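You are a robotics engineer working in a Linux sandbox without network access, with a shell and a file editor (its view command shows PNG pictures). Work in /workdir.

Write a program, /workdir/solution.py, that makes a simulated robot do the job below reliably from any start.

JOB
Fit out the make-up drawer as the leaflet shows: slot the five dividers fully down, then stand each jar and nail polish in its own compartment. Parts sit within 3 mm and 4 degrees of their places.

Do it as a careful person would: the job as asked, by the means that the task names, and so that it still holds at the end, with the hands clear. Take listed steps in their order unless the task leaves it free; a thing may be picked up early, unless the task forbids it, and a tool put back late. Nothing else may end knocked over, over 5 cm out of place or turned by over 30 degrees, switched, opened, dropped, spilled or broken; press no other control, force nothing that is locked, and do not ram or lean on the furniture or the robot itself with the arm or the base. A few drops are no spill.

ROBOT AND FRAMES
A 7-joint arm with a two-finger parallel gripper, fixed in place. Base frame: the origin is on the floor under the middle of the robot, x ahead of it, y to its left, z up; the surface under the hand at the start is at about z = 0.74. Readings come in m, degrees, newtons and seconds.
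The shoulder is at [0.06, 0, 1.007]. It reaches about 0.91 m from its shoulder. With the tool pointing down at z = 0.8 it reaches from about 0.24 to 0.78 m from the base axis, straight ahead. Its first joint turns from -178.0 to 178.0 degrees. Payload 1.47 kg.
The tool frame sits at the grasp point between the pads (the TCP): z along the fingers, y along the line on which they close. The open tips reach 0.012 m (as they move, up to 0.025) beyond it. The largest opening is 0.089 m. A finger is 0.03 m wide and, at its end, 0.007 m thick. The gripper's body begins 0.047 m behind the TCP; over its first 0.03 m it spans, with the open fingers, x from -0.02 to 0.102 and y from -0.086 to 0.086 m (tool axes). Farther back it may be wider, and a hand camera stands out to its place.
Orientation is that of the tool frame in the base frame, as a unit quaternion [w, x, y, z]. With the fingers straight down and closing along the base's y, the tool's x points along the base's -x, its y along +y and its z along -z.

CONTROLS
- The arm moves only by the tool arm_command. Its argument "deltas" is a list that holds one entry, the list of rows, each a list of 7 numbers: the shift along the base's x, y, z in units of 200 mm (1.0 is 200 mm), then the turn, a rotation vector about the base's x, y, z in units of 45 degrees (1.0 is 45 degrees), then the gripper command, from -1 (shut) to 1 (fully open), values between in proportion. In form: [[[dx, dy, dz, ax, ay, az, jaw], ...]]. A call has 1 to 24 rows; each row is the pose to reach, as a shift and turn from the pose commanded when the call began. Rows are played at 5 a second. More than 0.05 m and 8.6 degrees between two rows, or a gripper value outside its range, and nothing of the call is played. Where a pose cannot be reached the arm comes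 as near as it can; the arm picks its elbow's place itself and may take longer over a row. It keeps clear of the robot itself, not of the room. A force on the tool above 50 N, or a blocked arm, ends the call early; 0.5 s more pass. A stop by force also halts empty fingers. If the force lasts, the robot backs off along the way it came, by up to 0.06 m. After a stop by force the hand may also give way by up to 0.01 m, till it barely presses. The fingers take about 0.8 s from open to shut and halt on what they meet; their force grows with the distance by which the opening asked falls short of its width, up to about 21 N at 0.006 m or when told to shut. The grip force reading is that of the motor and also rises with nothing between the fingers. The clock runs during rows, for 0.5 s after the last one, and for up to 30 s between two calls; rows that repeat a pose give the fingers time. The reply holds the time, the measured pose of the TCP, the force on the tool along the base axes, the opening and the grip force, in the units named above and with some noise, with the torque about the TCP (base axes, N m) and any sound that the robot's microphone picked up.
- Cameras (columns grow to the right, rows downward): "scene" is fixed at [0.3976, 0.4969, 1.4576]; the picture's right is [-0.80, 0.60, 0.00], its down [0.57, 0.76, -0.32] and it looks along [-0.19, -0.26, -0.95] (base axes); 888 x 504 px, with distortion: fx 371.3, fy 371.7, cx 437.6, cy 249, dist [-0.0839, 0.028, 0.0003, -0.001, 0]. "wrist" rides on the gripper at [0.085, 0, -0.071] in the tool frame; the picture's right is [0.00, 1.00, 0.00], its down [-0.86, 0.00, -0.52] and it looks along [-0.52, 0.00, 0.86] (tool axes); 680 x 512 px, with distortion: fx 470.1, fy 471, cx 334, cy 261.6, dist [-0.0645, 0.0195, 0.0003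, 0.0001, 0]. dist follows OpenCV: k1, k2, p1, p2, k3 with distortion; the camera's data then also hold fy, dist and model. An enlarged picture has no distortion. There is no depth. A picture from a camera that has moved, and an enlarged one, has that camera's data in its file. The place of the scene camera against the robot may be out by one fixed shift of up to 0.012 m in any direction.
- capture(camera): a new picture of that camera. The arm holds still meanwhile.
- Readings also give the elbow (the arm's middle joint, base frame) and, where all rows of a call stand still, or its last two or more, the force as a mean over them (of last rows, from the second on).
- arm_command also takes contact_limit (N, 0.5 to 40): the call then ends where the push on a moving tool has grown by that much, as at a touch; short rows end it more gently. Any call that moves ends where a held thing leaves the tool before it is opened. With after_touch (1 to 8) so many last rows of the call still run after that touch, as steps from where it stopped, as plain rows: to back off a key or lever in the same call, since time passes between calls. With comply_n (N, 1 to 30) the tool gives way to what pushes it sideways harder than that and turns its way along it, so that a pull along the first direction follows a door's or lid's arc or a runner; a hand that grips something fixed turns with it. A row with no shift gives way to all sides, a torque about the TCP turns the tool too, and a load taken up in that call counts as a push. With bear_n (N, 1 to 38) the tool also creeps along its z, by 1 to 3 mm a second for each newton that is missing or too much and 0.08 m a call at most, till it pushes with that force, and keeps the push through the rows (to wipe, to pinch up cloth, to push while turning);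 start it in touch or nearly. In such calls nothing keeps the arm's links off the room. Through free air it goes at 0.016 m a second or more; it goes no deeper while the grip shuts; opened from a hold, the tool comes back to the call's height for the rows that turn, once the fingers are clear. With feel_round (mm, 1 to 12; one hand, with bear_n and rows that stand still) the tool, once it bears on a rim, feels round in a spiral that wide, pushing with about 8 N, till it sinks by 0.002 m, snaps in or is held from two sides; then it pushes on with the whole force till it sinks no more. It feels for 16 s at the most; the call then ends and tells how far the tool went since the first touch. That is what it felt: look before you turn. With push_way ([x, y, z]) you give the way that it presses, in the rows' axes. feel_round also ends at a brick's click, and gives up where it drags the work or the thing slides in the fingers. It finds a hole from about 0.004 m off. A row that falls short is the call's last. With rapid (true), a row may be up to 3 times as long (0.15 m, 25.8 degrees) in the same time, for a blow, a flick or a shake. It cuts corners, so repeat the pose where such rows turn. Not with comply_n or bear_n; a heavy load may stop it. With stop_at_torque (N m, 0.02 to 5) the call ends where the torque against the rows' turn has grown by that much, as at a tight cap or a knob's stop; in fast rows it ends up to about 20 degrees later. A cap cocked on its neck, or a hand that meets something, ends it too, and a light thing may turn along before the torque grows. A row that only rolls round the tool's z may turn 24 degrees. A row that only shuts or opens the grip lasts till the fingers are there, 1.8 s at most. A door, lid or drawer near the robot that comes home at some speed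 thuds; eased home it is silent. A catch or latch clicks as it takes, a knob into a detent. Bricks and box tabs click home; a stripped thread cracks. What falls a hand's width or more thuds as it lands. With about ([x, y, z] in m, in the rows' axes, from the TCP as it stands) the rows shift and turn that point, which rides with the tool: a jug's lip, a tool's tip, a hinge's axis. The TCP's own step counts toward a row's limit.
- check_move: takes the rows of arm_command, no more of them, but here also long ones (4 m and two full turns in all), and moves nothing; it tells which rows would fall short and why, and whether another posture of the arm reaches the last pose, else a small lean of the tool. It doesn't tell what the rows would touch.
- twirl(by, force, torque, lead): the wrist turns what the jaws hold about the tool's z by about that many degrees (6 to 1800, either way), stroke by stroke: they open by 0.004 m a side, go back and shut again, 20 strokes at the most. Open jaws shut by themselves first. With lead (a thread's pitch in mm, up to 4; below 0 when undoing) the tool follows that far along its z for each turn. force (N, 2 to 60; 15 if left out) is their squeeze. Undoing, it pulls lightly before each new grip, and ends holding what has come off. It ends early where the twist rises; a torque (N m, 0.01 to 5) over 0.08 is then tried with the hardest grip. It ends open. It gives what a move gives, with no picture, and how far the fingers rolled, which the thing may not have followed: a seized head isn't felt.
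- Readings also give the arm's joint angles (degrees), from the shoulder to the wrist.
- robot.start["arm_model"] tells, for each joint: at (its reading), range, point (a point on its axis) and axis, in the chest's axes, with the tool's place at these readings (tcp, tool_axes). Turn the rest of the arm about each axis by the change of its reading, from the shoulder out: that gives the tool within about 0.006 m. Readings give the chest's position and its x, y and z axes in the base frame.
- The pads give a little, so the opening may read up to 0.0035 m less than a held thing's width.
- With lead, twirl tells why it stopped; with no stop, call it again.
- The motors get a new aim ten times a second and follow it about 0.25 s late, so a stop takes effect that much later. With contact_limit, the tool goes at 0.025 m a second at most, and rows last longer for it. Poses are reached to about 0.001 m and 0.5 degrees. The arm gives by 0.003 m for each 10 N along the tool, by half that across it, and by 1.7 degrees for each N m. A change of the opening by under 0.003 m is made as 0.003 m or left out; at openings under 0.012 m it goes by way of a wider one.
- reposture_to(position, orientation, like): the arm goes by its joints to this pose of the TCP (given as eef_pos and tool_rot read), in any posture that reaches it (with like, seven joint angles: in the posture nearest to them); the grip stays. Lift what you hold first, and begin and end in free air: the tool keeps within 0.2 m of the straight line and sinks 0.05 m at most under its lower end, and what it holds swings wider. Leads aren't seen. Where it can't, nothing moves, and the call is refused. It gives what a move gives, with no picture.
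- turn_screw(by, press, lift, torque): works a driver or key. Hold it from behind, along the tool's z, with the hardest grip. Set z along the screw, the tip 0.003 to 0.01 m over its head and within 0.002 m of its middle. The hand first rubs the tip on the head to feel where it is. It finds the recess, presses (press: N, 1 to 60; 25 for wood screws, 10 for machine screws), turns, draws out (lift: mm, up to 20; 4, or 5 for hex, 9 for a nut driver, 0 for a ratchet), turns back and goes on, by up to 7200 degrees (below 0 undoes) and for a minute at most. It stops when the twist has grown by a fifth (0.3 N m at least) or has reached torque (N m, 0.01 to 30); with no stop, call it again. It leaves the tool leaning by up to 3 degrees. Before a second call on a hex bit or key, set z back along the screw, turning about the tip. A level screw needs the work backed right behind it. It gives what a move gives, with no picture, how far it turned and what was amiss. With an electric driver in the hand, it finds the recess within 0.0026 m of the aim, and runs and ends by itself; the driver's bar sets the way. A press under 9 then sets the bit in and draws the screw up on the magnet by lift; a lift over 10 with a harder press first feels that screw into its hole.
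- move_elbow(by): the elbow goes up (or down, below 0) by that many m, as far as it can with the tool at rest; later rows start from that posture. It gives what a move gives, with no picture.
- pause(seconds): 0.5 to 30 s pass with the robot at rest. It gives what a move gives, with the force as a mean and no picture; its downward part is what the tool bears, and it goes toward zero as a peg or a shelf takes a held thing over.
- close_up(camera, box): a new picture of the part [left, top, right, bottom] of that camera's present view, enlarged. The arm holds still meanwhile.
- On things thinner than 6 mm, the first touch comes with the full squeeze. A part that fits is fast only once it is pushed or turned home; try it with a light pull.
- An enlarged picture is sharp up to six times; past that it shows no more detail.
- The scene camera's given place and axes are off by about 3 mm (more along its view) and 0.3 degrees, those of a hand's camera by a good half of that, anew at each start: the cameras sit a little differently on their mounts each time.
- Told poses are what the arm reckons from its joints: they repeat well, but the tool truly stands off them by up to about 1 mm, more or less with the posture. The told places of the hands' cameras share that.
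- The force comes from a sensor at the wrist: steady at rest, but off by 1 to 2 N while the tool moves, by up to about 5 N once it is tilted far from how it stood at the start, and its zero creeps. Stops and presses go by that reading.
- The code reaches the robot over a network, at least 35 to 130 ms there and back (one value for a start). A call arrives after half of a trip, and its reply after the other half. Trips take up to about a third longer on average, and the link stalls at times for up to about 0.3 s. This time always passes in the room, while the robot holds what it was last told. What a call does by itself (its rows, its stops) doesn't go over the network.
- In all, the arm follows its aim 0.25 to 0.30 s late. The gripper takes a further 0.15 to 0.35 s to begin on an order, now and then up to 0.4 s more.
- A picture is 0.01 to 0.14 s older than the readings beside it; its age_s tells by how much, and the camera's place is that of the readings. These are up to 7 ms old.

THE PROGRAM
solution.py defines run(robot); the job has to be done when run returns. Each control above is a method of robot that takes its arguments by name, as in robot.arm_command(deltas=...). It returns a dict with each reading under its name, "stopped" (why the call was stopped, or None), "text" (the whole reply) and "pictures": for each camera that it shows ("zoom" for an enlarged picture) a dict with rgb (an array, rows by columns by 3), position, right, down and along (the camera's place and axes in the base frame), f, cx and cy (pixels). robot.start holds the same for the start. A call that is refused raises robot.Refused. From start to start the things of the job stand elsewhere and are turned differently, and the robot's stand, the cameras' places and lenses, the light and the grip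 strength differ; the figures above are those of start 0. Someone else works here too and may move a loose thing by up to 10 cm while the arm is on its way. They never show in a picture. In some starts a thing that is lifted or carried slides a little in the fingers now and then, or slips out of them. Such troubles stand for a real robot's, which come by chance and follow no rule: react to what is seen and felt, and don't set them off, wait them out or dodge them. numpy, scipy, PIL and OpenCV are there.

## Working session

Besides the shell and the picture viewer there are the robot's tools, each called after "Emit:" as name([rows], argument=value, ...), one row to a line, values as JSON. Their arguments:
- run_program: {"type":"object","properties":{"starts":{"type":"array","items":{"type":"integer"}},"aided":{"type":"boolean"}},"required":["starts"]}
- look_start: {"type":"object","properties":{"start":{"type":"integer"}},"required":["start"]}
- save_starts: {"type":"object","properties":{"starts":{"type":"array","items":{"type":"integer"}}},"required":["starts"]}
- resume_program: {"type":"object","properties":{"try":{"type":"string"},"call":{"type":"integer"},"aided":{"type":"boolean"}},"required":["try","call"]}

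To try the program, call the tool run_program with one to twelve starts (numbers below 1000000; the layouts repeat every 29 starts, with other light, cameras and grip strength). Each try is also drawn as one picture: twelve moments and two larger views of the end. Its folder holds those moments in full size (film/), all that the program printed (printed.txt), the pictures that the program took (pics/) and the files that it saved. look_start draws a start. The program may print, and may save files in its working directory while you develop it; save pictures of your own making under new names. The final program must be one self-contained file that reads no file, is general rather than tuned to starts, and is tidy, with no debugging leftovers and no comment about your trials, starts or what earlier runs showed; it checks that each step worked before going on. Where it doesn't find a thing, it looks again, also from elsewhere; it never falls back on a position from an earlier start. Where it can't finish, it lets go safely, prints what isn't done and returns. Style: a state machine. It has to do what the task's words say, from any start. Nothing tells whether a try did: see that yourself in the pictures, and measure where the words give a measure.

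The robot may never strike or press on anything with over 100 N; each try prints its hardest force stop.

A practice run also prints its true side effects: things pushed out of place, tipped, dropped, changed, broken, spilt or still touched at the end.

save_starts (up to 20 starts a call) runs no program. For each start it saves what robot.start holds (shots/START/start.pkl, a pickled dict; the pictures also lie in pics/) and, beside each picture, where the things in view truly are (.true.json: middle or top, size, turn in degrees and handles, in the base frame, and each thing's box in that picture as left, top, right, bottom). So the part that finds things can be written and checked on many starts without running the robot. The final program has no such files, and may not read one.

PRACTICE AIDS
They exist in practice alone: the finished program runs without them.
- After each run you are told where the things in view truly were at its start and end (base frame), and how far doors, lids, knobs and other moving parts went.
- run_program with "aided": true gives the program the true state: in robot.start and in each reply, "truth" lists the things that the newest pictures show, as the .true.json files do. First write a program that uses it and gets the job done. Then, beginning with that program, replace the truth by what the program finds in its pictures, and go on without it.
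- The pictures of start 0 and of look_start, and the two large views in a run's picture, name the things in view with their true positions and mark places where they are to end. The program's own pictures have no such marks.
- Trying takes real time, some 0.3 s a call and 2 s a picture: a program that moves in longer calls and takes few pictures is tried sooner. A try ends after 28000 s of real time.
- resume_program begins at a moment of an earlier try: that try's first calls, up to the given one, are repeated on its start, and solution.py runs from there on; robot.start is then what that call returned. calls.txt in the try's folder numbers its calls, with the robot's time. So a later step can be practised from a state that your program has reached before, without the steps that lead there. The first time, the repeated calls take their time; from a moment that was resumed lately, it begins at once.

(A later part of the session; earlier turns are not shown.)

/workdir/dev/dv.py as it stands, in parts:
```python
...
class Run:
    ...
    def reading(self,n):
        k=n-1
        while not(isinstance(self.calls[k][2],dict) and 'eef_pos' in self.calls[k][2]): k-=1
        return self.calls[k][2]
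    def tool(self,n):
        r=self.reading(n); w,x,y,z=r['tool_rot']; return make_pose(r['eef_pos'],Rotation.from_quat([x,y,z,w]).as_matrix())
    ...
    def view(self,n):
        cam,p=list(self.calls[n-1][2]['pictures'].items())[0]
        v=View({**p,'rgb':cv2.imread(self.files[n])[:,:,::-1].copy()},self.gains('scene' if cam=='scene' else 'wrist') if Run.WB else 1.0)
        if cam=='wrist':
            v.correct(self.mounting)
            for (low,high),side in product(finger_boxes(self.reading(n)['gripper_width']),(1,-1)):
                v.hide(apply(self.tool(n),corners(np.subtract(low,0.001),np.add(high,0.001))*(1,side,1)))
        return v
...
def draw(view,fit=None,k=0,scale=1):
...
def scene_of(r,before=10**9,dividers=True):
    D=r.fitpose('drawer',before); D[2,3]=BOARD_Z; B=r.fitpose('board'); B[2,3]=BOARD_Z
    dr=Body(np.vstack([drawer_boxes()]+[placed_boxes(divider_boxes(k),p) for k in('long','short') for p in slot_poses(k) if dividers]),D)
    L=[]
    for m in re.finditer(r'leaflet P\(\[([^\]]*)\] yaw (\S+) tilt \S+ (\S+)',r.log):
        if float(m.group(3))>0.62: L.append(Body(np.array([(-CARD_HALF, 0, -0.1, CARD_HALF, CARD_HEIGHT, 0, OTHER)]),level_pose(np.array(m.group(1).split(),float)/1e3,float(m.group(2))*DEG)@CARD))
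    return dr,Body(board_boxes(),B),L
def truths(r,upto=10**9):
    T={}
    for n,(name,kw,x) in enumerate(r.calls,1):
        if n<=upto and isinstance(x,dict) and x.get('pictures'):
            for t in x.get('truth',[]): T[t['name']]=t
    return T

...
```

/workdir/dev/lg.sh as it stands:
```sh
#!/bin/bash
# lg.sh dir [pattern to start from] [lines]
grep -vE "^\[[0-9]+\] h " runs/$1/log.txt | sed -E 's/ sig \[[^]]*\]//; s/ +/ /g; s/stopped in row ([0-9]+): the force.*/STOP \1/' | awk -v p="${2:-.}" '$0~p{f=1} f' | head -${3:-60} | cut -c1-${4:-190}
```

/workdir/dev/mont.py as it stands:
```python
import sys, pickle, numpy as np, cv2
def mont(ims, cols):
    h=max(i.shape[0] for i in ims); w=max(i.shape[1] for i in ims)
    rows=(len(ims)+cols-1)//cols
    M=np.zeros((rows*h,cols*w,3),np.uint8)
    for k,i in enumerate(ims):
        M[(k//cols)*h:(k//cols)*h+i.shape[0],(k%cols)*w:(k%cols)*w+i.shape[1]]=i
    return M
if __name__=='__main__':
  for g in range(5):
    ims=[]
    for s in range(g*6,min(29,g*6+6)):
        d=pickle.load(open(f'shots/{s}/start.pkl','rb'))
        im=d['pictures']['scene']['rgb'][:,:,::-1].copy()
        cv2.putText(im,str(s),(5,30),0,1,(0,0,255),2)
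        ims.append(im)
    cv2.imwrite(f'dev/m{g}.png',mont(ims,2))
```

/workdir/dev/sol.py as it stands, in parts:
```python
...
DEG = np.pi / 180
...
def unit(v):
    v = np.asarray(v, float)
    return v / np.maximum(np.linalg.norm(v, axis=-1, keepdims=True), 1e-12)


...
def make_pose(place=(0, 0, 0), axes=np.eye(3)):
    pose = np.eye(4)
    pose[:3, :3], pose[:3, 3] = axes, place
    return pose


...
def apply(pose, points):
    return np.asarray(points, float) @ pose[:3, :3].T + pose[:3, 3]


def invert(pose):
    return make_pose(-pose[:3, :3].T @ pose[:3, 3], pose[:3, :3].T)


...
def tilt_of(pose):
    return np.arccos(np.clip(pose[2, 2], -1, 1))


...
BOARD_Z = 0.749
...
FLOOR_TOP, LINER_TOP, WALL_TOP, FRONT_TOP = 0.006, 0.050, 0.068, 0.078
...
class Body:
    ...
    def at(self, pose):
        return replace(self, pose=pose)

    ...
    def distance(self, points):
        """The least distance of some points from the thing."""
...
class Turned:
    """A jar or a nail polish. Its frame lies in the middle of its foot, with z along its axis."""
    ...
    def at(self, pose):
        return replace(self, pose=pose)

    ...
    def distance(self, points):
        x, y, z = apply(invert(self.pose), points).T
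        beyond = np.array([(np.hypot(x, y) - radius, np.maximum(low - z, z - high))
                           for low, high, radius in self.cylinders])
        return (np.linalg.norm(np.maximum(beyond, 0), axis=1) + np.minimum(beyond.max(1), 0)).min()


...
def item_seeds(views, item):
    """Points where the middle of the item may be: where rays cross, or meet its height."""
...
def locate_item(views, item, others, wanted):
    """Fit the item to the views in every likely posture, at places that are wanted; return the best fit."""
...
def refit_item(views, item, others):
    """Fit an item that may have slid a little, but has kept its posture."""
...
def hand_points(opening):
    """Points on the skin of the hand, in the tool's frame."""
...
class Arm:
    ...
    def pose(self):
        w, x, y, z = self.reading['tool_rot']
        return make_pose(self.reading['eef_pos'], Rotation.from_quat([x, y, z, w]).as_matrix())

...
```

```bash
cd /workdir; python3 dev/li.py 029
```

```text
== runs/029_start1
   334 pink jar [-35.  61.  34.] tilt 0 mv m mv F
   358 yellow jar [94.  1. 54.] tilt 50 mv m F
   380 blue jar [35. 62. 56.] tilt 53 nw m F
   408 teal nail polish [165. -73.  30.] tilt 0 mv F
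   439 purple nail polish [ 44. -11.  36.] tilt 0 nw  find_item there is no pose to look from  find_item there is no pose to look from  find_item there is no pose to look from  find_item there is no pose to look from
   475 red nail polish [ 20. -13.  51.] tilt 72 mv m F
== runs/029_start11
   344 pink jar [ 53. -37.  70.] tilt 90 mv mv F F
   366 yellow jar [ 63. -34.  74.] tilt 0 mv m m m m m m m m m m m
   390 blue jar [105.  57.  56.] tilt 136 mv m m F
   779 red nail polish [-45.  14.  39.] tilt 42 mv m F F
   1226 teal nail polish [167. -27.  30.] tilt 0 F
== runs/029_start13
   372 pink jar [184.  61.  25.] tilt 90 mv m INWAY m m 82] TROUBLE pick_item the arm fell short m F
   395 yellow jar [169.  23.  24.] tilt 90 mv m INWAY m INWAY m m F INWAY F INWAY
   421 blue jar [269.   1.  28.] tilt 180 nw m mv m m F
   448 teal nail polish [223. -52.  18.] tilt 90 mv m F
   509 red nail polish [226.  61.  18.] tilt 90 mv m m F
   813 purple nail polish [89. 58. 37.] tilt 51 mv m F F
== runs/029_start14
   332 pink jar [252. 146.  24.] tilt 89 nw m F
   358 yellow jar [196.  -2.  24.] tilt 90 mv mv m m m m m m m m m m m
   379 blue jar [82. 44. 74.] tilt 0 mv mv m BETW m F
   408 teal nail polish [262. -79.  18.] tilt 90 mv m F
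   469 purple nail polish [218.  -2.  18.] tilt 90 nw m F
   502 red nail polish [103. -11.  38.] tilt 51 mv m MET m MET m MET m mv
== runs/029_start4
   385 pink jar [171.  91.  28.] tilt 0 mv F LEFT mv m INWAY m F LEFT
   408 yellow jar [174.  13.  25.] tilt 90 mv m m F 0] TROUBLE carry_item the arm fell short LEFT mv m F
   430 blue jar [92. 60. 56.] tilt 53 nw m F
   459 teal nail polish [139.  -1.  98.] tilt 0 mv mv nw nf nw
   493 purple nail polish [ 99. 176.  11.] tilt 111 mv m INWAY m INWAY m m F
   522 red nail polish [200. -42.  18.] tilt 90 nw m 09] TROUBLE pick_item the arm fell short m MET m m F
== runs/029_start7
   365 pink jar [95. 57. 54.] tilt 43 mv F
   689 blue jar [190.  48.  25.] tilt 90 mv m F
   718 teal nail polish [228. -69.  18.] tilt 90 mv m mv m mv m mv m mv
   753 purple nail polish [228. 168.  13.] tilt 121 nw m m F
   1047 red nail polish [88.  6. 38.] tilt 49 mv m F
```

```bash
cd /workdir; dev/lg.sh 029_start7 "find_item yellow" 45 230; echo; dev/lg.sh 029_start1 "DROPPED purple" 24 200
```

```text
[373] == find_item yellow jar
[377] locate yellow jar Fit([398. -33.8 749.1] yaw 0.00 tilt 0.71 sup 0.98 n 118)
[377] == plan_move yellow jar
[377] move False P([398.2 -33.8 802.9] yaw 0.00 tilt 180.0) P([441.8 -39.8 802.9] yaw 0.00 tilt 180.0) 0.071 [ 0. 0. 53.9264] 0 False
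[377] == pick_item yellow jar
[381] hover Fit([397.8 -34.1 749. ] yaw 0.00 tilt 0.00 sup 0.84 n 35)
[381] refined P([398.1 -34. 749.1] yaw 0.00 tilt 0.0)
[385] gripped R([397.8 -34. 803.4] F[-0.1, -0.3, -0.4] T[0.05, -0.02, -0.01] w48.5 ff27.8 )
[386] == leave_edge yellow jar
[386] == carry_item yellow jar
[391] == set_item yellow jar
[394] set P([442.2 -40.2 749.3] yaw -0.00 tilt 0.2) [ 0.3913 -0.4048 0.2738] R([442.3 -40.1 803.2] F[-0.4, -0.2, -0.1] T[0.03, -0.04, 0.0] w48.5 ff27.7 STOP 8
[396] == find_item yellow jar
[402] locate yellow jar Fit([441.5 -40.7 749.5] yaw -0.00 tilt 1.07 sup 0.95 n 114)
[402] == plan_move yellow jar
[402] move False P([442.4 -40.4 803. ] yaw 0.00 tilt 180.0) P([441.8 -39.8 802.9] yaw 0.00 tilt 180.0) 0.071 [ 0. 0. 53.9264] 0 False
[402] == pick_item yellow jar
[406] hover Fit([442.3 -40. 749.1] yaw 0.00 tilt 0.00 sup 0.87 n 39)
[406] refined P([442.3 -40.2 749.1] yaw 0.00 tilt 0.0)
[410] gripped R([442.4 -39.7 803.1] F[-0.1, 0.1, -0.1] T[0.01, -0.03, 0.0] w48.5 ff27.2 )
[411] == leave_edge yellow jar
[411] == carry_item yellow jar
[416] == set_item yellow jar
[417] set P([441.3 -39.5 769.1] yaw -0.34 tilt 0.4) [-0.5077 0.3269 20.0746] R([441.4 -39.8 823. ] F[-0.9, 0.1, 0.6] T[0.01, -0.04, 0.0] w48.1 ff26.5 STOP 13
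[417] TROUBLE set_item something is in the way of the yellow jar
[417] == recover yellow jar
[423] == find_item yellow jar
[428] locate yellow jar Fit([442.4 -41. 748.6] yaw 0.11 tilt 1.02 sup 1.00 n 120)
[428] == plan_move yellow jar
[428] move False P([443.2 -40.8 802.9] yaw -15.00 tilt 180.0) P([441.8 -39.8 802.9] yaw -15.00 tilt 180.0) 0.071 [ 0. 0. 53.9264] 0 False
[428] == pick_item yellow jar
[432] hover Fit([443.4 -41.1 749. ] yaw -0.00 tilt 0.00 sup 0.92 n 41)
[432] refined P([443.3 -41. 748.9] yaw -0.00 tilt 0.0)
[436] gripped R([443.6 -41.2 803.2] F[-0.4, -0.2, -0.1] T[0.03, -0.07, 0.01] w48.8 ff27.8 )
[437] == leave_edge yellow jar
[437] == carry_item yellow jar
[442] == set_item yellow jar
[445] set P([442.3 -39.6 749.4] yaw -0.29 tilt 0.3) [0.5273 0.1813 0.3741] R([442.1 -39.7 803.3] F[-0.3, -0.3, -0.2] T[0.05, -0.03, 0.0] w48.8 ff27.7 STOP 7
[447] == find_item yellow jar
[453] locate yellow jar Fit([441.3 -39.8 748.9] yaw 0.00 tilt 1.09 sup 1.00 n 120)
[453] == plan_move yellow jar
[453] move False P([442. -39.8 802.9] yaw -15.00 tilt 180.0) P([441.8 -39.8 802.9] yaw -15.00 tilt 180.0) 0.071 [ 0. 0. 53.9264] 0 False
[453] == pick_item yellow jar
[457] hover Fit([441.9 -40. 749. ] yaw -0.00 tilt 0.00 sup 0.96 n 44)
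[457] refined P([441.9 -39.9 749. ] yaw -0.00 tilt 0.0)

[439] DROPPED purple nail polish [ 66.7239 5.8876 157.9949]
[439] TROUBLE carry_item let go: the held thing left the tool
[439] == recover purple nail polish
[440] == find_item purple nail polish
[448] locate purple nail polish Fit([298.3 501.4 762. ] yaw 135.45 tilt 40.51 sup 0.24 n 31)
[451] locate purple nail polish Fit([317.5 490.6 772.1] yaw 90.51 tilt 35.67 sup 0.31 n 62)
[451] TROUBLE find_item the purple nail polish is not where it was
[451] == recover purple nail polish
[451] == find_item red nail polish
[461] locate red nail polish Fit([547.7 472.1 750.5] yaw 0.01 tilt 1.44 sup 0.79 n 135)
[461] == plan_move red nail polish
[461] move True P([546.7 472.3 811. ] yaw 45.00 tilt 180.0) P([181.1 552.4 817. ] yaw 44.18 tilt 180.0) 0.0382 [ 0. 0. 61.9949] 0 False
[461] == pick_item red nail polish
[467] hover Fit([546.7 471.9 749.1] yaw 0.00 tilt 0.00 sup 0.83 n 36)
[467] refined P([546.7 472.1 749.1] yaw 0.00 tilt 0.0)
[471] gripped R([547.6 471.8 811.7] F[-0.2, -0.8, 3.2] T[0.0, 0.04, 0.01] w17.3 ff28.1 )
[472] == leave_edge red nail polish
[472] == carry_item red nail polish
[475] DROPPED red nail polish [-6.250000e-02 2.972060e+01 1.579949e+02]
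[475] TROUBLE carry_item let go: the held thing left the tool
[475] == recover red nail polish
[476] == find_item red nail polish
[484] locate red nail polish Fit([319.7 521.2 791.2] yaw 46.39 tilt 65.59 sup 0.60 n 91)
[487] locate red nail polish Fit([319.8 521.1 791.2] yaw 42.34 tilt 65.30 sup 0.60 n 142)
```

```bash
cd /workdir; grep -h -B1 "in the way" runs/029_*/log.txt | grep " set " | sed -E 's/ +/ /g' | cut -c1-150; echo;  dev/lg.sh 029_start7 "DROPPED teal" 200 200 | grep -A7 "== find_item teal" | head -40; grep -h -B4 "fell short" runs/029_*/log.txt | sed -E 's/ sig \[[^]]*\]//; s/ +/ /g' | cut -c1-200
```

```text
[540] set P([498.2 277.1 828.2] yaw -170.47 tilt 90.2) [ 0.8591 -0.68 54.6922] R([481.8 226.6 848.7] F[0.2, -0.4, -0.1] T[0.03, -0.02, -0.01] w47.9 ff
[604] set P([497.1 278.2 830.5] yaw 169.31 tilt 90.0) [-0.2548 0.4187 56.9795] R([469.8 257.5 864.2] F[-1.4, 0.8, 0.2] T[-0.11, -0.17, -0.04] w56.1 ff
[630] set P([497.4 278.4 830.2] yaw 171.60 tilt 90.1) [1.97000e-02 6.38700e-01 5.66762e+01] R([482.3 253.8 846.3] F[-1.1, 0.7, 0.5] T[-0.09, -0.18, -0
[1044] set P([394.1 439.2 806.8] yaw -47.06 tilt 0.2) [ 0.6487 -0.3387 51.7514] R([383.2 439.5 872.5] F[0.3, -1.1, 0.0] T[0.07, -0.09, 0.0] w48.8 ff27
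[1070] set P([395.2 439.6 806.2] yaw -47.18 tilt 0.4) [ 1.5035 -0.1162 51.2413] R([383.8 440.2 871.9] F[1.1, -1.4, 0.1] T[0.04, -0.1, 0.0] w48.8 ff27.
[743] set P([506.1 290.8 805.7] yaw 78.53 tilt 89.7) [-0.2047 -0.054 38.7664] R([503.9 283.1 821.4] F[-0.7, 1.0, -0.4] T[-0.14, -0.09, 0.03] w35.6 ff2
[780] set P([523.6 309.6 803.4] yaw -166.68 tilt 90.0) [ 0.3699 0.4733 36.4508] R([526. 309.2 821.6] F[-1.0, 1.6, 0.7] T[-0.25, -0.08, 0.1] w34.8 ff27
[856] set P([590.6 259.4 773.5] yaw 0.00 tilt 0.1) [-0.1102 -1.1121 24.4766] R([580.6 256.8 819. ] F[1.8, -1.8, -0.2] T[0.17, 0.26, 0.22] w48.4 ff26.9
[417] set P([441.3 -39.5 769.1] yaw -0.34 tilt 0.4) [-0.5077 0.3269 20.0746] R([441.4 -39.8 823. ] F[-0.9, 0.1, 0.6] T[0.01, -0.04, 0.0] w48.1 ff26.5 

[719] == find_item teal nail polish
[727] locate teal nail polish Fit([446. 61.1 768.4] yaw -91.10 tilt 92.28 sup 0.93 n 120)
[727] TROUBLE find_item the teal nail polish has moved
[727] == recover teal nail polish
[728] == find_item purple nail polish
[738] locate purple nail polish Fit([604.4 63.2 750.3] yaw -0.00 tilt 1.34 sup 0.70 n 119)
[742] locate purple nail polish Fit([604.6 63.7 750.5] yaw -0.00 tilt 0.20 sup 0.59 n 157)
[742] == plan_move purple nail polish
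--
[893] == find_item teal nail polish
[901] locate teal nail polish Fit([446.5 61. 768.7] yaw -91.42 tilt 91.90 sup 0.79 n 123)
[901] == plan_move teal nail polish
[901] move False P([445.6 29.7 784.1] yaw -91.72 tilt 144.0) P([601.4 3.3 780.6] yaw 30.00 tilt 126.0) 0.0478 [17.1919 -0. 31.5929] 54 False
[901] == pick_item teal nail polish
[906] hover Fit([446.6 61.3 766.9] yaw 84.27 tilt 90.00 sup 0.00 n 0)
[906] TROUBLE pick_item the teal nail polish has moved
[906] == recover teal nail polish
[907] == find_item teal nail polish
[915] locate teal nail polish Fit([446.8 61.1 769.2] yaw -92.21 tilt 92.72 sup 0.76 n 123)
[915] == plan_move teal nail polish
[915] move False P([445.3 30. 784.1] yaw -91.85 tilt 144.0) P([596.2 -21.8 780.6] yaw -105.00 tilt 126.0) 0.0478 [17.1919 -0. 31.5929] 54 False
[915] == pick_item teal nail polish
[920] hover Fit([446.3 61.6 766.9] yaw 111.30 tilt 90.00 sup 0.00 n 0)
[920] TROUBLE pick_item the teal nail polish has moved
[920] == recover teal nail polish
--
[1059] == find_item teal nail polish
[1066] locate teal nail polish Fit([447.2 61.8 769.8] yaw -92.21 tilt 92.36 sup 0.69 n 111)
[1069] locate teal nail polish Fit([446.7 61.7 768.8] yaw -91.08 tilt 90.55 sup 0.77 n 184)
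[1069] == plan_move teal nail polish
[1069] move False P([444.7 30.2 784.1] yaw -90.10 tilt 144.0) P([558.2 -23.7 780.6] yaw -60.00 tilt 126.0) 0.0478 [17.1919 -0. 31.5929] 54 False
[1069] == pick_item teal nail polish
[1073] hover Fit([444.7 61.8 766.9] yaw 87.19 tilt 90.00 sup 0.00 n 0)
[1073] TROUBLE pick_item the teal nail polish has moved
--
[1074] == find_item teal nail polish
[1082] locate teal nail polish Fit([446.6 61. 768.8] yaw -91.01 tilt 92.58 sup 0.82 n 126)
[1082] == plan_move teal nail polish
[1082] move False P([445.7 29.7 784.1] yaw -92.19 tilt 144.0) P([554.6 -26.5 780.6] yaw -45.00 tilt 126.0) 0.0478 [17.1919 -0. 31.5929] 54 False
[1082] == pick_item teal nail polish
[577] move False P([ 17.3 539.7 783.9] yaw -46.02 tilt 135.0) P([ 9. 541.8 794.5] yaw 120.00 tilt 135.0) 0.071 [10.4132 -0. 45.5127] 45 False
[577] == pick_item pink jar
[581] hover Fit([-17.6 571.2 773.5] yaw -46.45 tilt 90.00 sup 0.83 n 50)
[581] refined P([-14.1 573.3 773.5] yaw -46.60 tilt 90.0)
[582] TROUBLE pick_item the arm fell short
--
[624] gripped R([513.2 171. 817.1] F[-0.2, -0.8, 0.0] T[0.12, 0.0, 0.01] w48.8 ff27.8 )
[625] == leave_edge yellow jar
[625] == carry_item yellow jar
[629] drawer Fit([353.8 445.3 748.6] yaw -43.27 tilt 0.05 sup 0.84 n 78)
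[630] TROUBLE carry_item the arm fell short
--
[804] move False P([505.3 267.1 781. ] yaw 142.93 tilt 135.0) P([494.8 263.3 814.6] yaw -120.00 tilt 135.0) 0.0282 [14.1385 0. 65.6342] 45 False
[804] == pick_item red nail polish
[808] hover Fit([453.3 305.6 766.9] yaw -36.02 tilt 90.00 sup 0.69 n 60)
[808] refined P([453.4 305.8 766.8] yaw -36.84 tilt 90.0)
[809] TROUBLE pick_item the arm fell short
```

```bash
cd /workdir; python3 - <<'E'
import sys; sys.path.insert(0,'/workdir/dev')
from dv import *
r=Run('runs/029_start7')
ims=[draw(r.view(k)) for k in (906,)]
r=Run('runs/029_start1'); ims+=[draw(r.view(k)) for k in sorted(k for k in r.files if 440<k<=451)]
cv2.imwrite('/tmp/m.png',mont(ims,2))
for d,ns in (('029_start13',(579,580,582,583)),('029_start4',(628,630,631,807,809,810))):
    r=Run('runs/'+d)
    for n in ns:
        name,kw,x=r.calls[n-1]
        print(d,n,name,len(kw.get('deltas',[[]])[0]),x.get('eef_pos'),x.get('force'),x.get('joint angles'),x['stopped'],[l[:300] for l in x['text'].split('\n') if 'short' in l or 'reach' in l])
E
```

```text
029_start13 579 reposture_to 0 [0.0522, 0.504, 0.93] [1.6, -2.4, -0.8] [82.5, -2.0, -0.8, 135.7, 69.1, 36.7, 73.2] None []
029_start13 580 arm_command 5 [0.0522, 0.5041, 0.8341] [1.7, -2.2, -0.8] [81.4, 11.4, 1.2, 134.8, 86.9, 33.4, 52.0] None []
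029_start13 582 arm_command 6 [0.0363, 0.5208, 0.8123] [7.5, -13.0, 15.4] [84.0, 16.3, 3.9, 131.6, 97.5, 26.3, 47.3] None []
029_start13 583 arm_command 9 [0.0301, 0.523, 0.9227] [1.9, -2.0, -1.3] [82.6, 1.1, 4.2, 133.8, 73.4, 30.8, 74.7] None []
029_start4 628 arm_command 11 [0.4599, 0.4256, 0.9126] [-0.2, 0.2, -0.9] [26.0, 34.3, 24.5, 80.6, -5.4, 76.1, -132.8] None []
029_start4 630 arm_command 3 [0.4634, 0.4267, 0.911] [-1.6, -1.6, 17.7] [25.9, 34.2, 24.5, 81.0, -5.7, 74.9, -132.7] None []
029_start4 631 arm_command 20 [0.5116, 0.2379, 0.8949] [0.0, -0.3, -0.6] [22.3, 7.8, 4.9, 122.0, 2.4, 43.1, -36.3] None []
029_start4 807 arm_command 5 [0.5447, 0.2375, 0.831] [0.5, 0.5, -2.1] [9.5, 45.8, 3.6, 78.2, 30.2, 88.6, -139.8] None []
029_start4 809 arm_command 6 [0.5378, 0.2435, 0.8227] [12.0, -13.4, 30.9] [12.2, 44.4, 1.8, 81.4, 30.5, 85.6, -140.4] None []
029_start4 810 arm_command 9 [0.5233, 0.2543, 0.9098] [0.9, 0.6, -2.3] [10.7, 36.5, 4.2, 81.0, 31.1, 93.5, -135.6] None []
```

View /tmp/m.png

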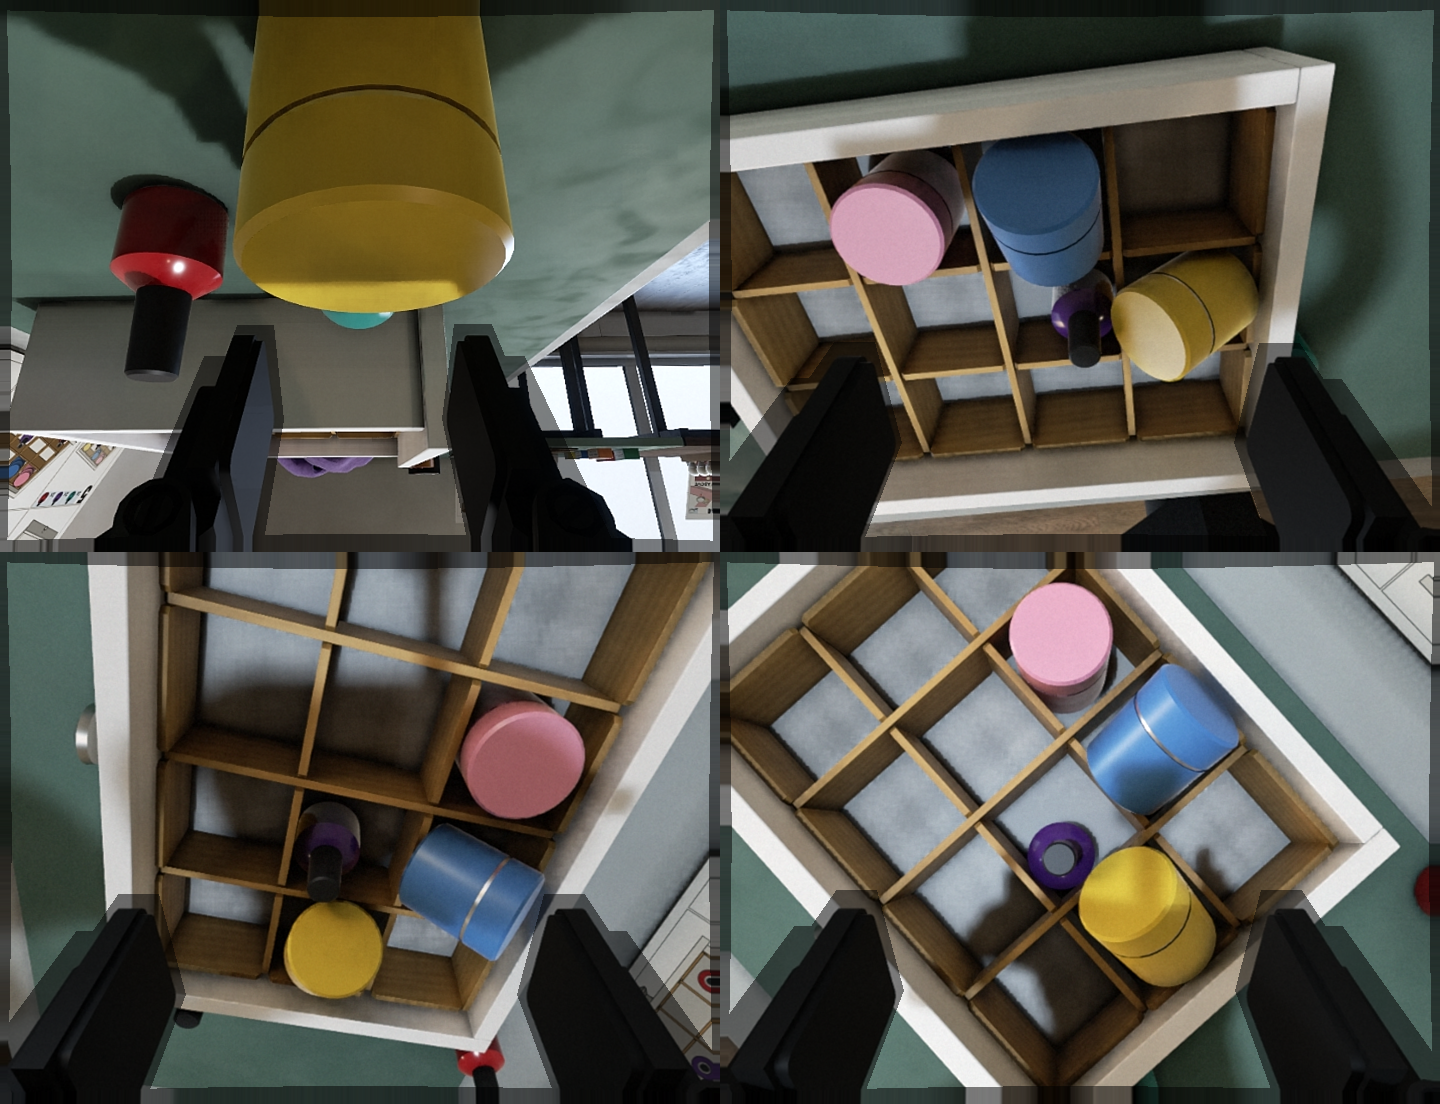

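```bash
cd /workdir; python3 - <<'E'
import sys; sys.path.insert(0,'/workdir/dev')
from dv import *
r=Run('runs/029_start13'); dr,B,L=scene_of(r,582)
for n in (580,582):
    T=r.tool(n); print(r.reading(n)['torque'],r.reading(n)['force'],r.reading(n)['gripper_width']); pts=apply(T,hand_points(0.071))
    for nm,b in (('drawer',dr),('board',B)):
        ds=np.array([b.distance(p[None]) for p in pts]); k=ds.argmin(); print(n,nm,ds[k],hand_points(0.071)[k],apply(invert(dr.pose),pts[k]))
T=r.tool(582); F=np.array(r.reading(582)['force'])-r.reading(580)['force']; M=np.array(r.reading(582)['torque'])-r.reading(580)['torque']
p=np.cross(F,M)/(F@F); print('line of action in tool frame',p@T[:3,:3],unit(F)@T[:3,:3]); 
for s in np.arange(-0.05,0.15,0.025): print((p+unit(F)*s)@T[:3,:3],apply(invert(dr.pose),T[:3,3]+p+unit(F)*s))
for nm,t in truths(r,582).items(): print(nm,(apply(invert(dr.pose),t['centre'])*1e3).round())
cv2.imwrite('/tmp/m.png',draw(r.view(581)))
E
```

```text
[0.3, 0.3, -0.07] [1.7, -2.2, -0.8] 0.0709
580 drawer 0.01216560025572248 [ 0.0155     -0.0355     -0.01988787] [-0.15874291 -0.1071624   0.08812596]
580 board 0.0478087468843894 [ 0.0155     -0.0425      0.01811213] [-0.18566078 -0.10060654  0.0611918 ]
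[0.15, -0.61, -0.4] [7.5, -13.0, 15.4] 0.0709
582 drawer 0.003951802701144966 [ 0.024 -0.05  -0.047] [-0.15356553 -0.09664978  0.08161154]
582 board 0.02825035180034689 [ 0.0155     -0.0425      0.01811213] [-0.20515281 -0.10014691  0.04044586]
line of action in tool frame [ 0.03321592 -0.03293403 -0.00776408] [-0.12880404  0.10262105 -0.986346  ]
[ 0.03965612 -0.03806508  0.04155322] [-0.20423347 -0.10390022  0.00671548]
[ 0.03643602 -0.03549955  0.01689457] [-0.18965799 -0.10779005  0.02665098]
[ 0.03321592 -0.03293403 -0.00776408] [-0.1750825  -0.11167989  0.04658649]
[ 0.02999582 -0.0303685  -0.03242273] [-0.16050701 -0.11556972  0.066522  ]
[ 0.02677572 -0.02780297 -0.05708138] [-0.14593153 -0.11945955  0.0864575 ]
[ 0.02355562 -0.02523745 -0.08174003] [-0.13135604 -0.12334938  0.10639301]
[ 0.02033552 -0.02267192 -0.10639868] [-0.11678055 -0.12723921  0.12632851]
[ 0.01711542 -0.0201064  -0.13105733] [-0.10220507 -0.13112904  0.14626402]
make-up drawer [ -1. -14.  39.]
long divider [-1. 30. 26.]
short divider [63. -2. 26.]
pink jar [-252. -146.   24.]
blue jar [268.  -1.  28.]
yellow jar [167.  21.  24.]
red nail polish [225.  59.  18.]
purple nail polish [288. 107.  30.]
teal nail polish [222. -53.  18.]
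folded teal t-shirt [510.   4.   1.]
green work board [ -2. -24.   2.]
drawer leaflet [-79. 305. 124.]
chest leaflet [431. 362. 124.]
purple t-shirt [-525.  -18.   24.]
```

View /tmp/m.png

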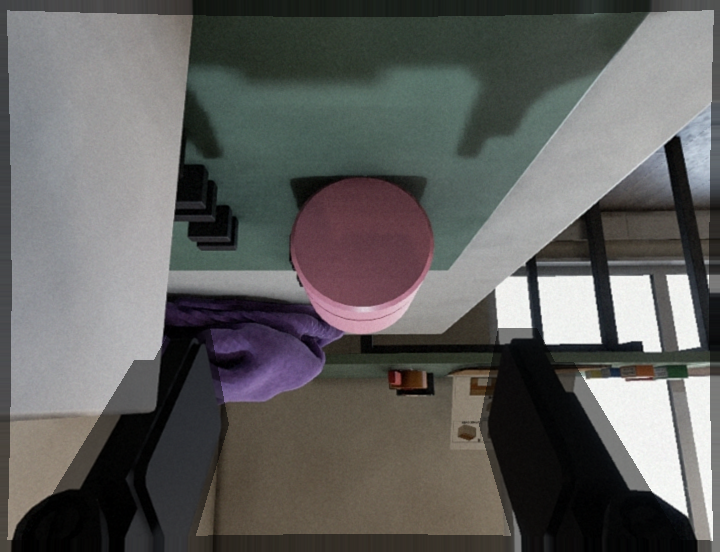

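```bash
cd /workdir; python3 - <<'E'
import sys; sys.path.insert(0,'/workdir/dev')
from dv import *
def go(d,n,c,k,cnt=3):
    r=Run('runs/'+d); dr,B,L=scene_of(r,n); ns=[x for x in r.files if x<=n][-cnt:]; views=[r.view(x) for x in ns]; T=truths(r,n); t=T[c+' '+k]
    it=Turned(c,k,None); near=lambda s: np.linalg.norm(s-t['centre'])<0.16
    print(d,n,t['centre'],t.get('tilt'))
    for vs in (views,views[-1:]):
        f=locate_item(vs,it,[dr,B],near); print('  ',len(vs),None if f.pose is None else ((f.pose[:3,3]*1e3).round(1),round(tilt_of(f.pose)/DEG),round(f.support,2),f.count))
    for s in item_seeds(views[-1:],it):
        f=refit_item(views[-1:],it.at(make_pose((*s[:2],BOARD_Z+FLOOR_TOP))),[dr,B]); print('   standing',(f.pose[:3,3]*1e3).round(1),round(f.support,2),f.count)
go('029_start1',451,'purple','nail polish')
go('024_start6',480,'purple','nail polish')
go('024_start1',382,'pink','jar'); go('024_start10',601,'blue','jar'); go('024_start2',500,'blue','jar'); go('024_start6',385,'yellow','jar'); go('024_start2',454,'pink','jar')
go('024_start1',425,'blue','jar'); go('023_start347',544,'red','nail polish');go('024_start13',526,'purple','nail polish')
E
```

```text
029_start1 451 [0.317, 0.487, 0.785] 0
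   3 (array([318.2, 482.3, 761.1]), 12, 0.32, 73)
   1 (array([315.9, 485.5, 771.4]), 5, 0.77, 74)
   standing [317.3 485.9 755. ] 0.69 44
024_start6 480 [0.423, 0.381, 0.785] 0
   3 (array([427.2, 375.5, 744.4]), 7, 0.36, 75)
   1 (array([431.4, 371.8, 756. ]), 26, 0.38, 33)
   standing [424.2 379.6 755. ] 0.64 38
024_start1 382 [0.318, 0.597, 0.783] 0
   3 (array([322.7, 590.6, 754.7]), 8, 0.74, 106)
   1 (array([321.8, 590.4, 759.8]), 8, 1.0, 60)
   standing [318.5 595.8 755. ] 0.76 46
024_start10 601 [0.315, 0.428, 0.783] 0
   3 (array([317.9, 431. , 754.7]), 6, 0.76, 107)
   1 None
024_start2 500 [0.373, 0.432, 0.823] 0
   3 (array([375.2, 423.9, 794.7]), 8, 0.56, 93)
   1 (array([375.4, 422.7, 792.3]), 8, 0.87, 52)
   standing [384.3 415.9 755. ] 0.26 10
024_start6 385 [0.333, 0.388, 0.783] 0
   3 (array([331.4, 363.9, 758.9]), 29, 0.54, 64)
   1 (array([306. , 370.5, 781.4]), 43, 1.0, 26)
   standing [316.8 378.3 755. ] 0.27 0
024_start2 454 [0.323, 0.512, 0.783] 0
   3 (array([326. , 504.6, 756.7]), 8, 0.73, 101)
   1 (array([325.9, 505. , 759.3]), 9, 0.97, 58)
   standing [322.7 510.4 755. ] 0.82 46
024_start1 425 [0.359, 0.547, 0.805] 53
   3 (array([343.4, 530.5, 787. ]), 58, 0.52, 81)
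   1 (array([344.8, 526.7, 770.6]), 56, 0.7, 33)
   standing [372.2 548.1 755. ] 0.32 18
023_start347 544 [0.32, 0.413, 0.786] 55
   3 (array([329.6, 436.8, 769.4]), 59, 0.55, 118)
   1 (array([314.7, 432.1, 772.8]), 72, 0.71, 42)
   standing [325.8 428.9 755. ] 0.4 22
024_start13 526 [0.399, 0.434, 0.787] 48
   3 (array([379.5, 439.6, 765. ]), 44, 0.45, 99)
   1 (array([378.9, 440.2, 759.8]), 52, 0.81, 64)
   standing [389.4 436.8 755. ] 0.45 19
```

```bash
cd /workdir; dev/lg.sh 029_start1 "search_item purple" 12 200; dev/lg.sh 029_start4 "DROPPED teal" 400 200 | grep "teal" | head -30
```

```text
[680] == search_item purple nail polish
[685] drawer Fit([295.3 526.2 749. ] yaw -45.95 tilt 0.03 sup 0.74 n 168)
[685] locate purple nail polish Fit(None)
[687] locate purple nail polish Fit([328.1 479.7 743.7] yaw -0.60 tilt 13.09 sup 0.34 n 33)
[689] locate purple nail polish Fit([-123.3 922.4 775.3] yaw 83.02 tilt 130.06 sup 0.54 n 35)
[689] == find_item purple nail polish
[689] TROUBLE find_item there is no pose to look from
[689] == recover purple nail polish
[689] == find_item purple nail polish
[689] TROUBLE find_item there is no pose to look from
[689] == recover purple nail polish
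[689] == find_item red nail polish
[459] DROPPED teal nail polish [122.9753 -25.2537 157.9949]
[459] == recover teal nail polish
[460] == find_item teal nail polish
[468] locate teal nail polish Fit([456.2 349.1 817.6] yaw 0.02 tilt 2.26 sup 0.64 n 110)
[471] locate teal nail polish Fit([456. 349.8 817.9] yaw 0.01 tilt 1.61 sup 0.63 n 162)
[471] TROUBLE find_item the teal nail polish has moved
[471] == recover teal nail polish
[698] == find_item teal nail polish
[703] locate teal nail polish Fit([435.8 363.9 766.5] yaw -44.49 tilt 36.78 sup 0.45 n 61)
[705] locate teal nail polish Fit([436.5 362.3 767.3] yaw -39.60 tilt 39.77 sup 0.42 n 87)
[705] TROUBLE find_item the teal nail polish has moved
[705] == recover teal nail polish
[705] == find_item teal nail polish
[709] locate teal nail polish Fit([423. 369.1 746.4] yaw -44.43 tilt 35.14 sup 0.36 n 44)
[711] locate teal nail polish Fit([425.9 373. 764.6] yaw -44.98 tilt 11.68 sup 0.40 n 95)
[711] TROUBLE find_item the teal nail polish is not where it was
[711] == recover teal nail polish
[973] == find_item teal nail polish
[973] == search_item teal nail polish
[978] locate teal nail polish Fit([596.1 84.2 806.8] yaw 41.10 tilt 96.91 sup 0.25 n 29)
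[980] locate teal nail polish Fit(None)
[982] locate teal nail polish Fit(None)
[984] locate teal nail polish Fit(None)
[984] TROUBLE search_item the teal nail polish is not found
[984] == recover teal nail polish
[984] == find_item teal nail polish
[984] == search_item teal nail polish
[988] locate teal nail polish Fit([428. 371.5 747.8] yaw -44.28 tilt 32.04 sup 0.55 n 80)
[988] == find_item teal nail polish
[995] locate teal nail polish Fit([437.5 364.6 766.6] yaw -44.38 tilt 38.83 sup 0.41 n 53)
```

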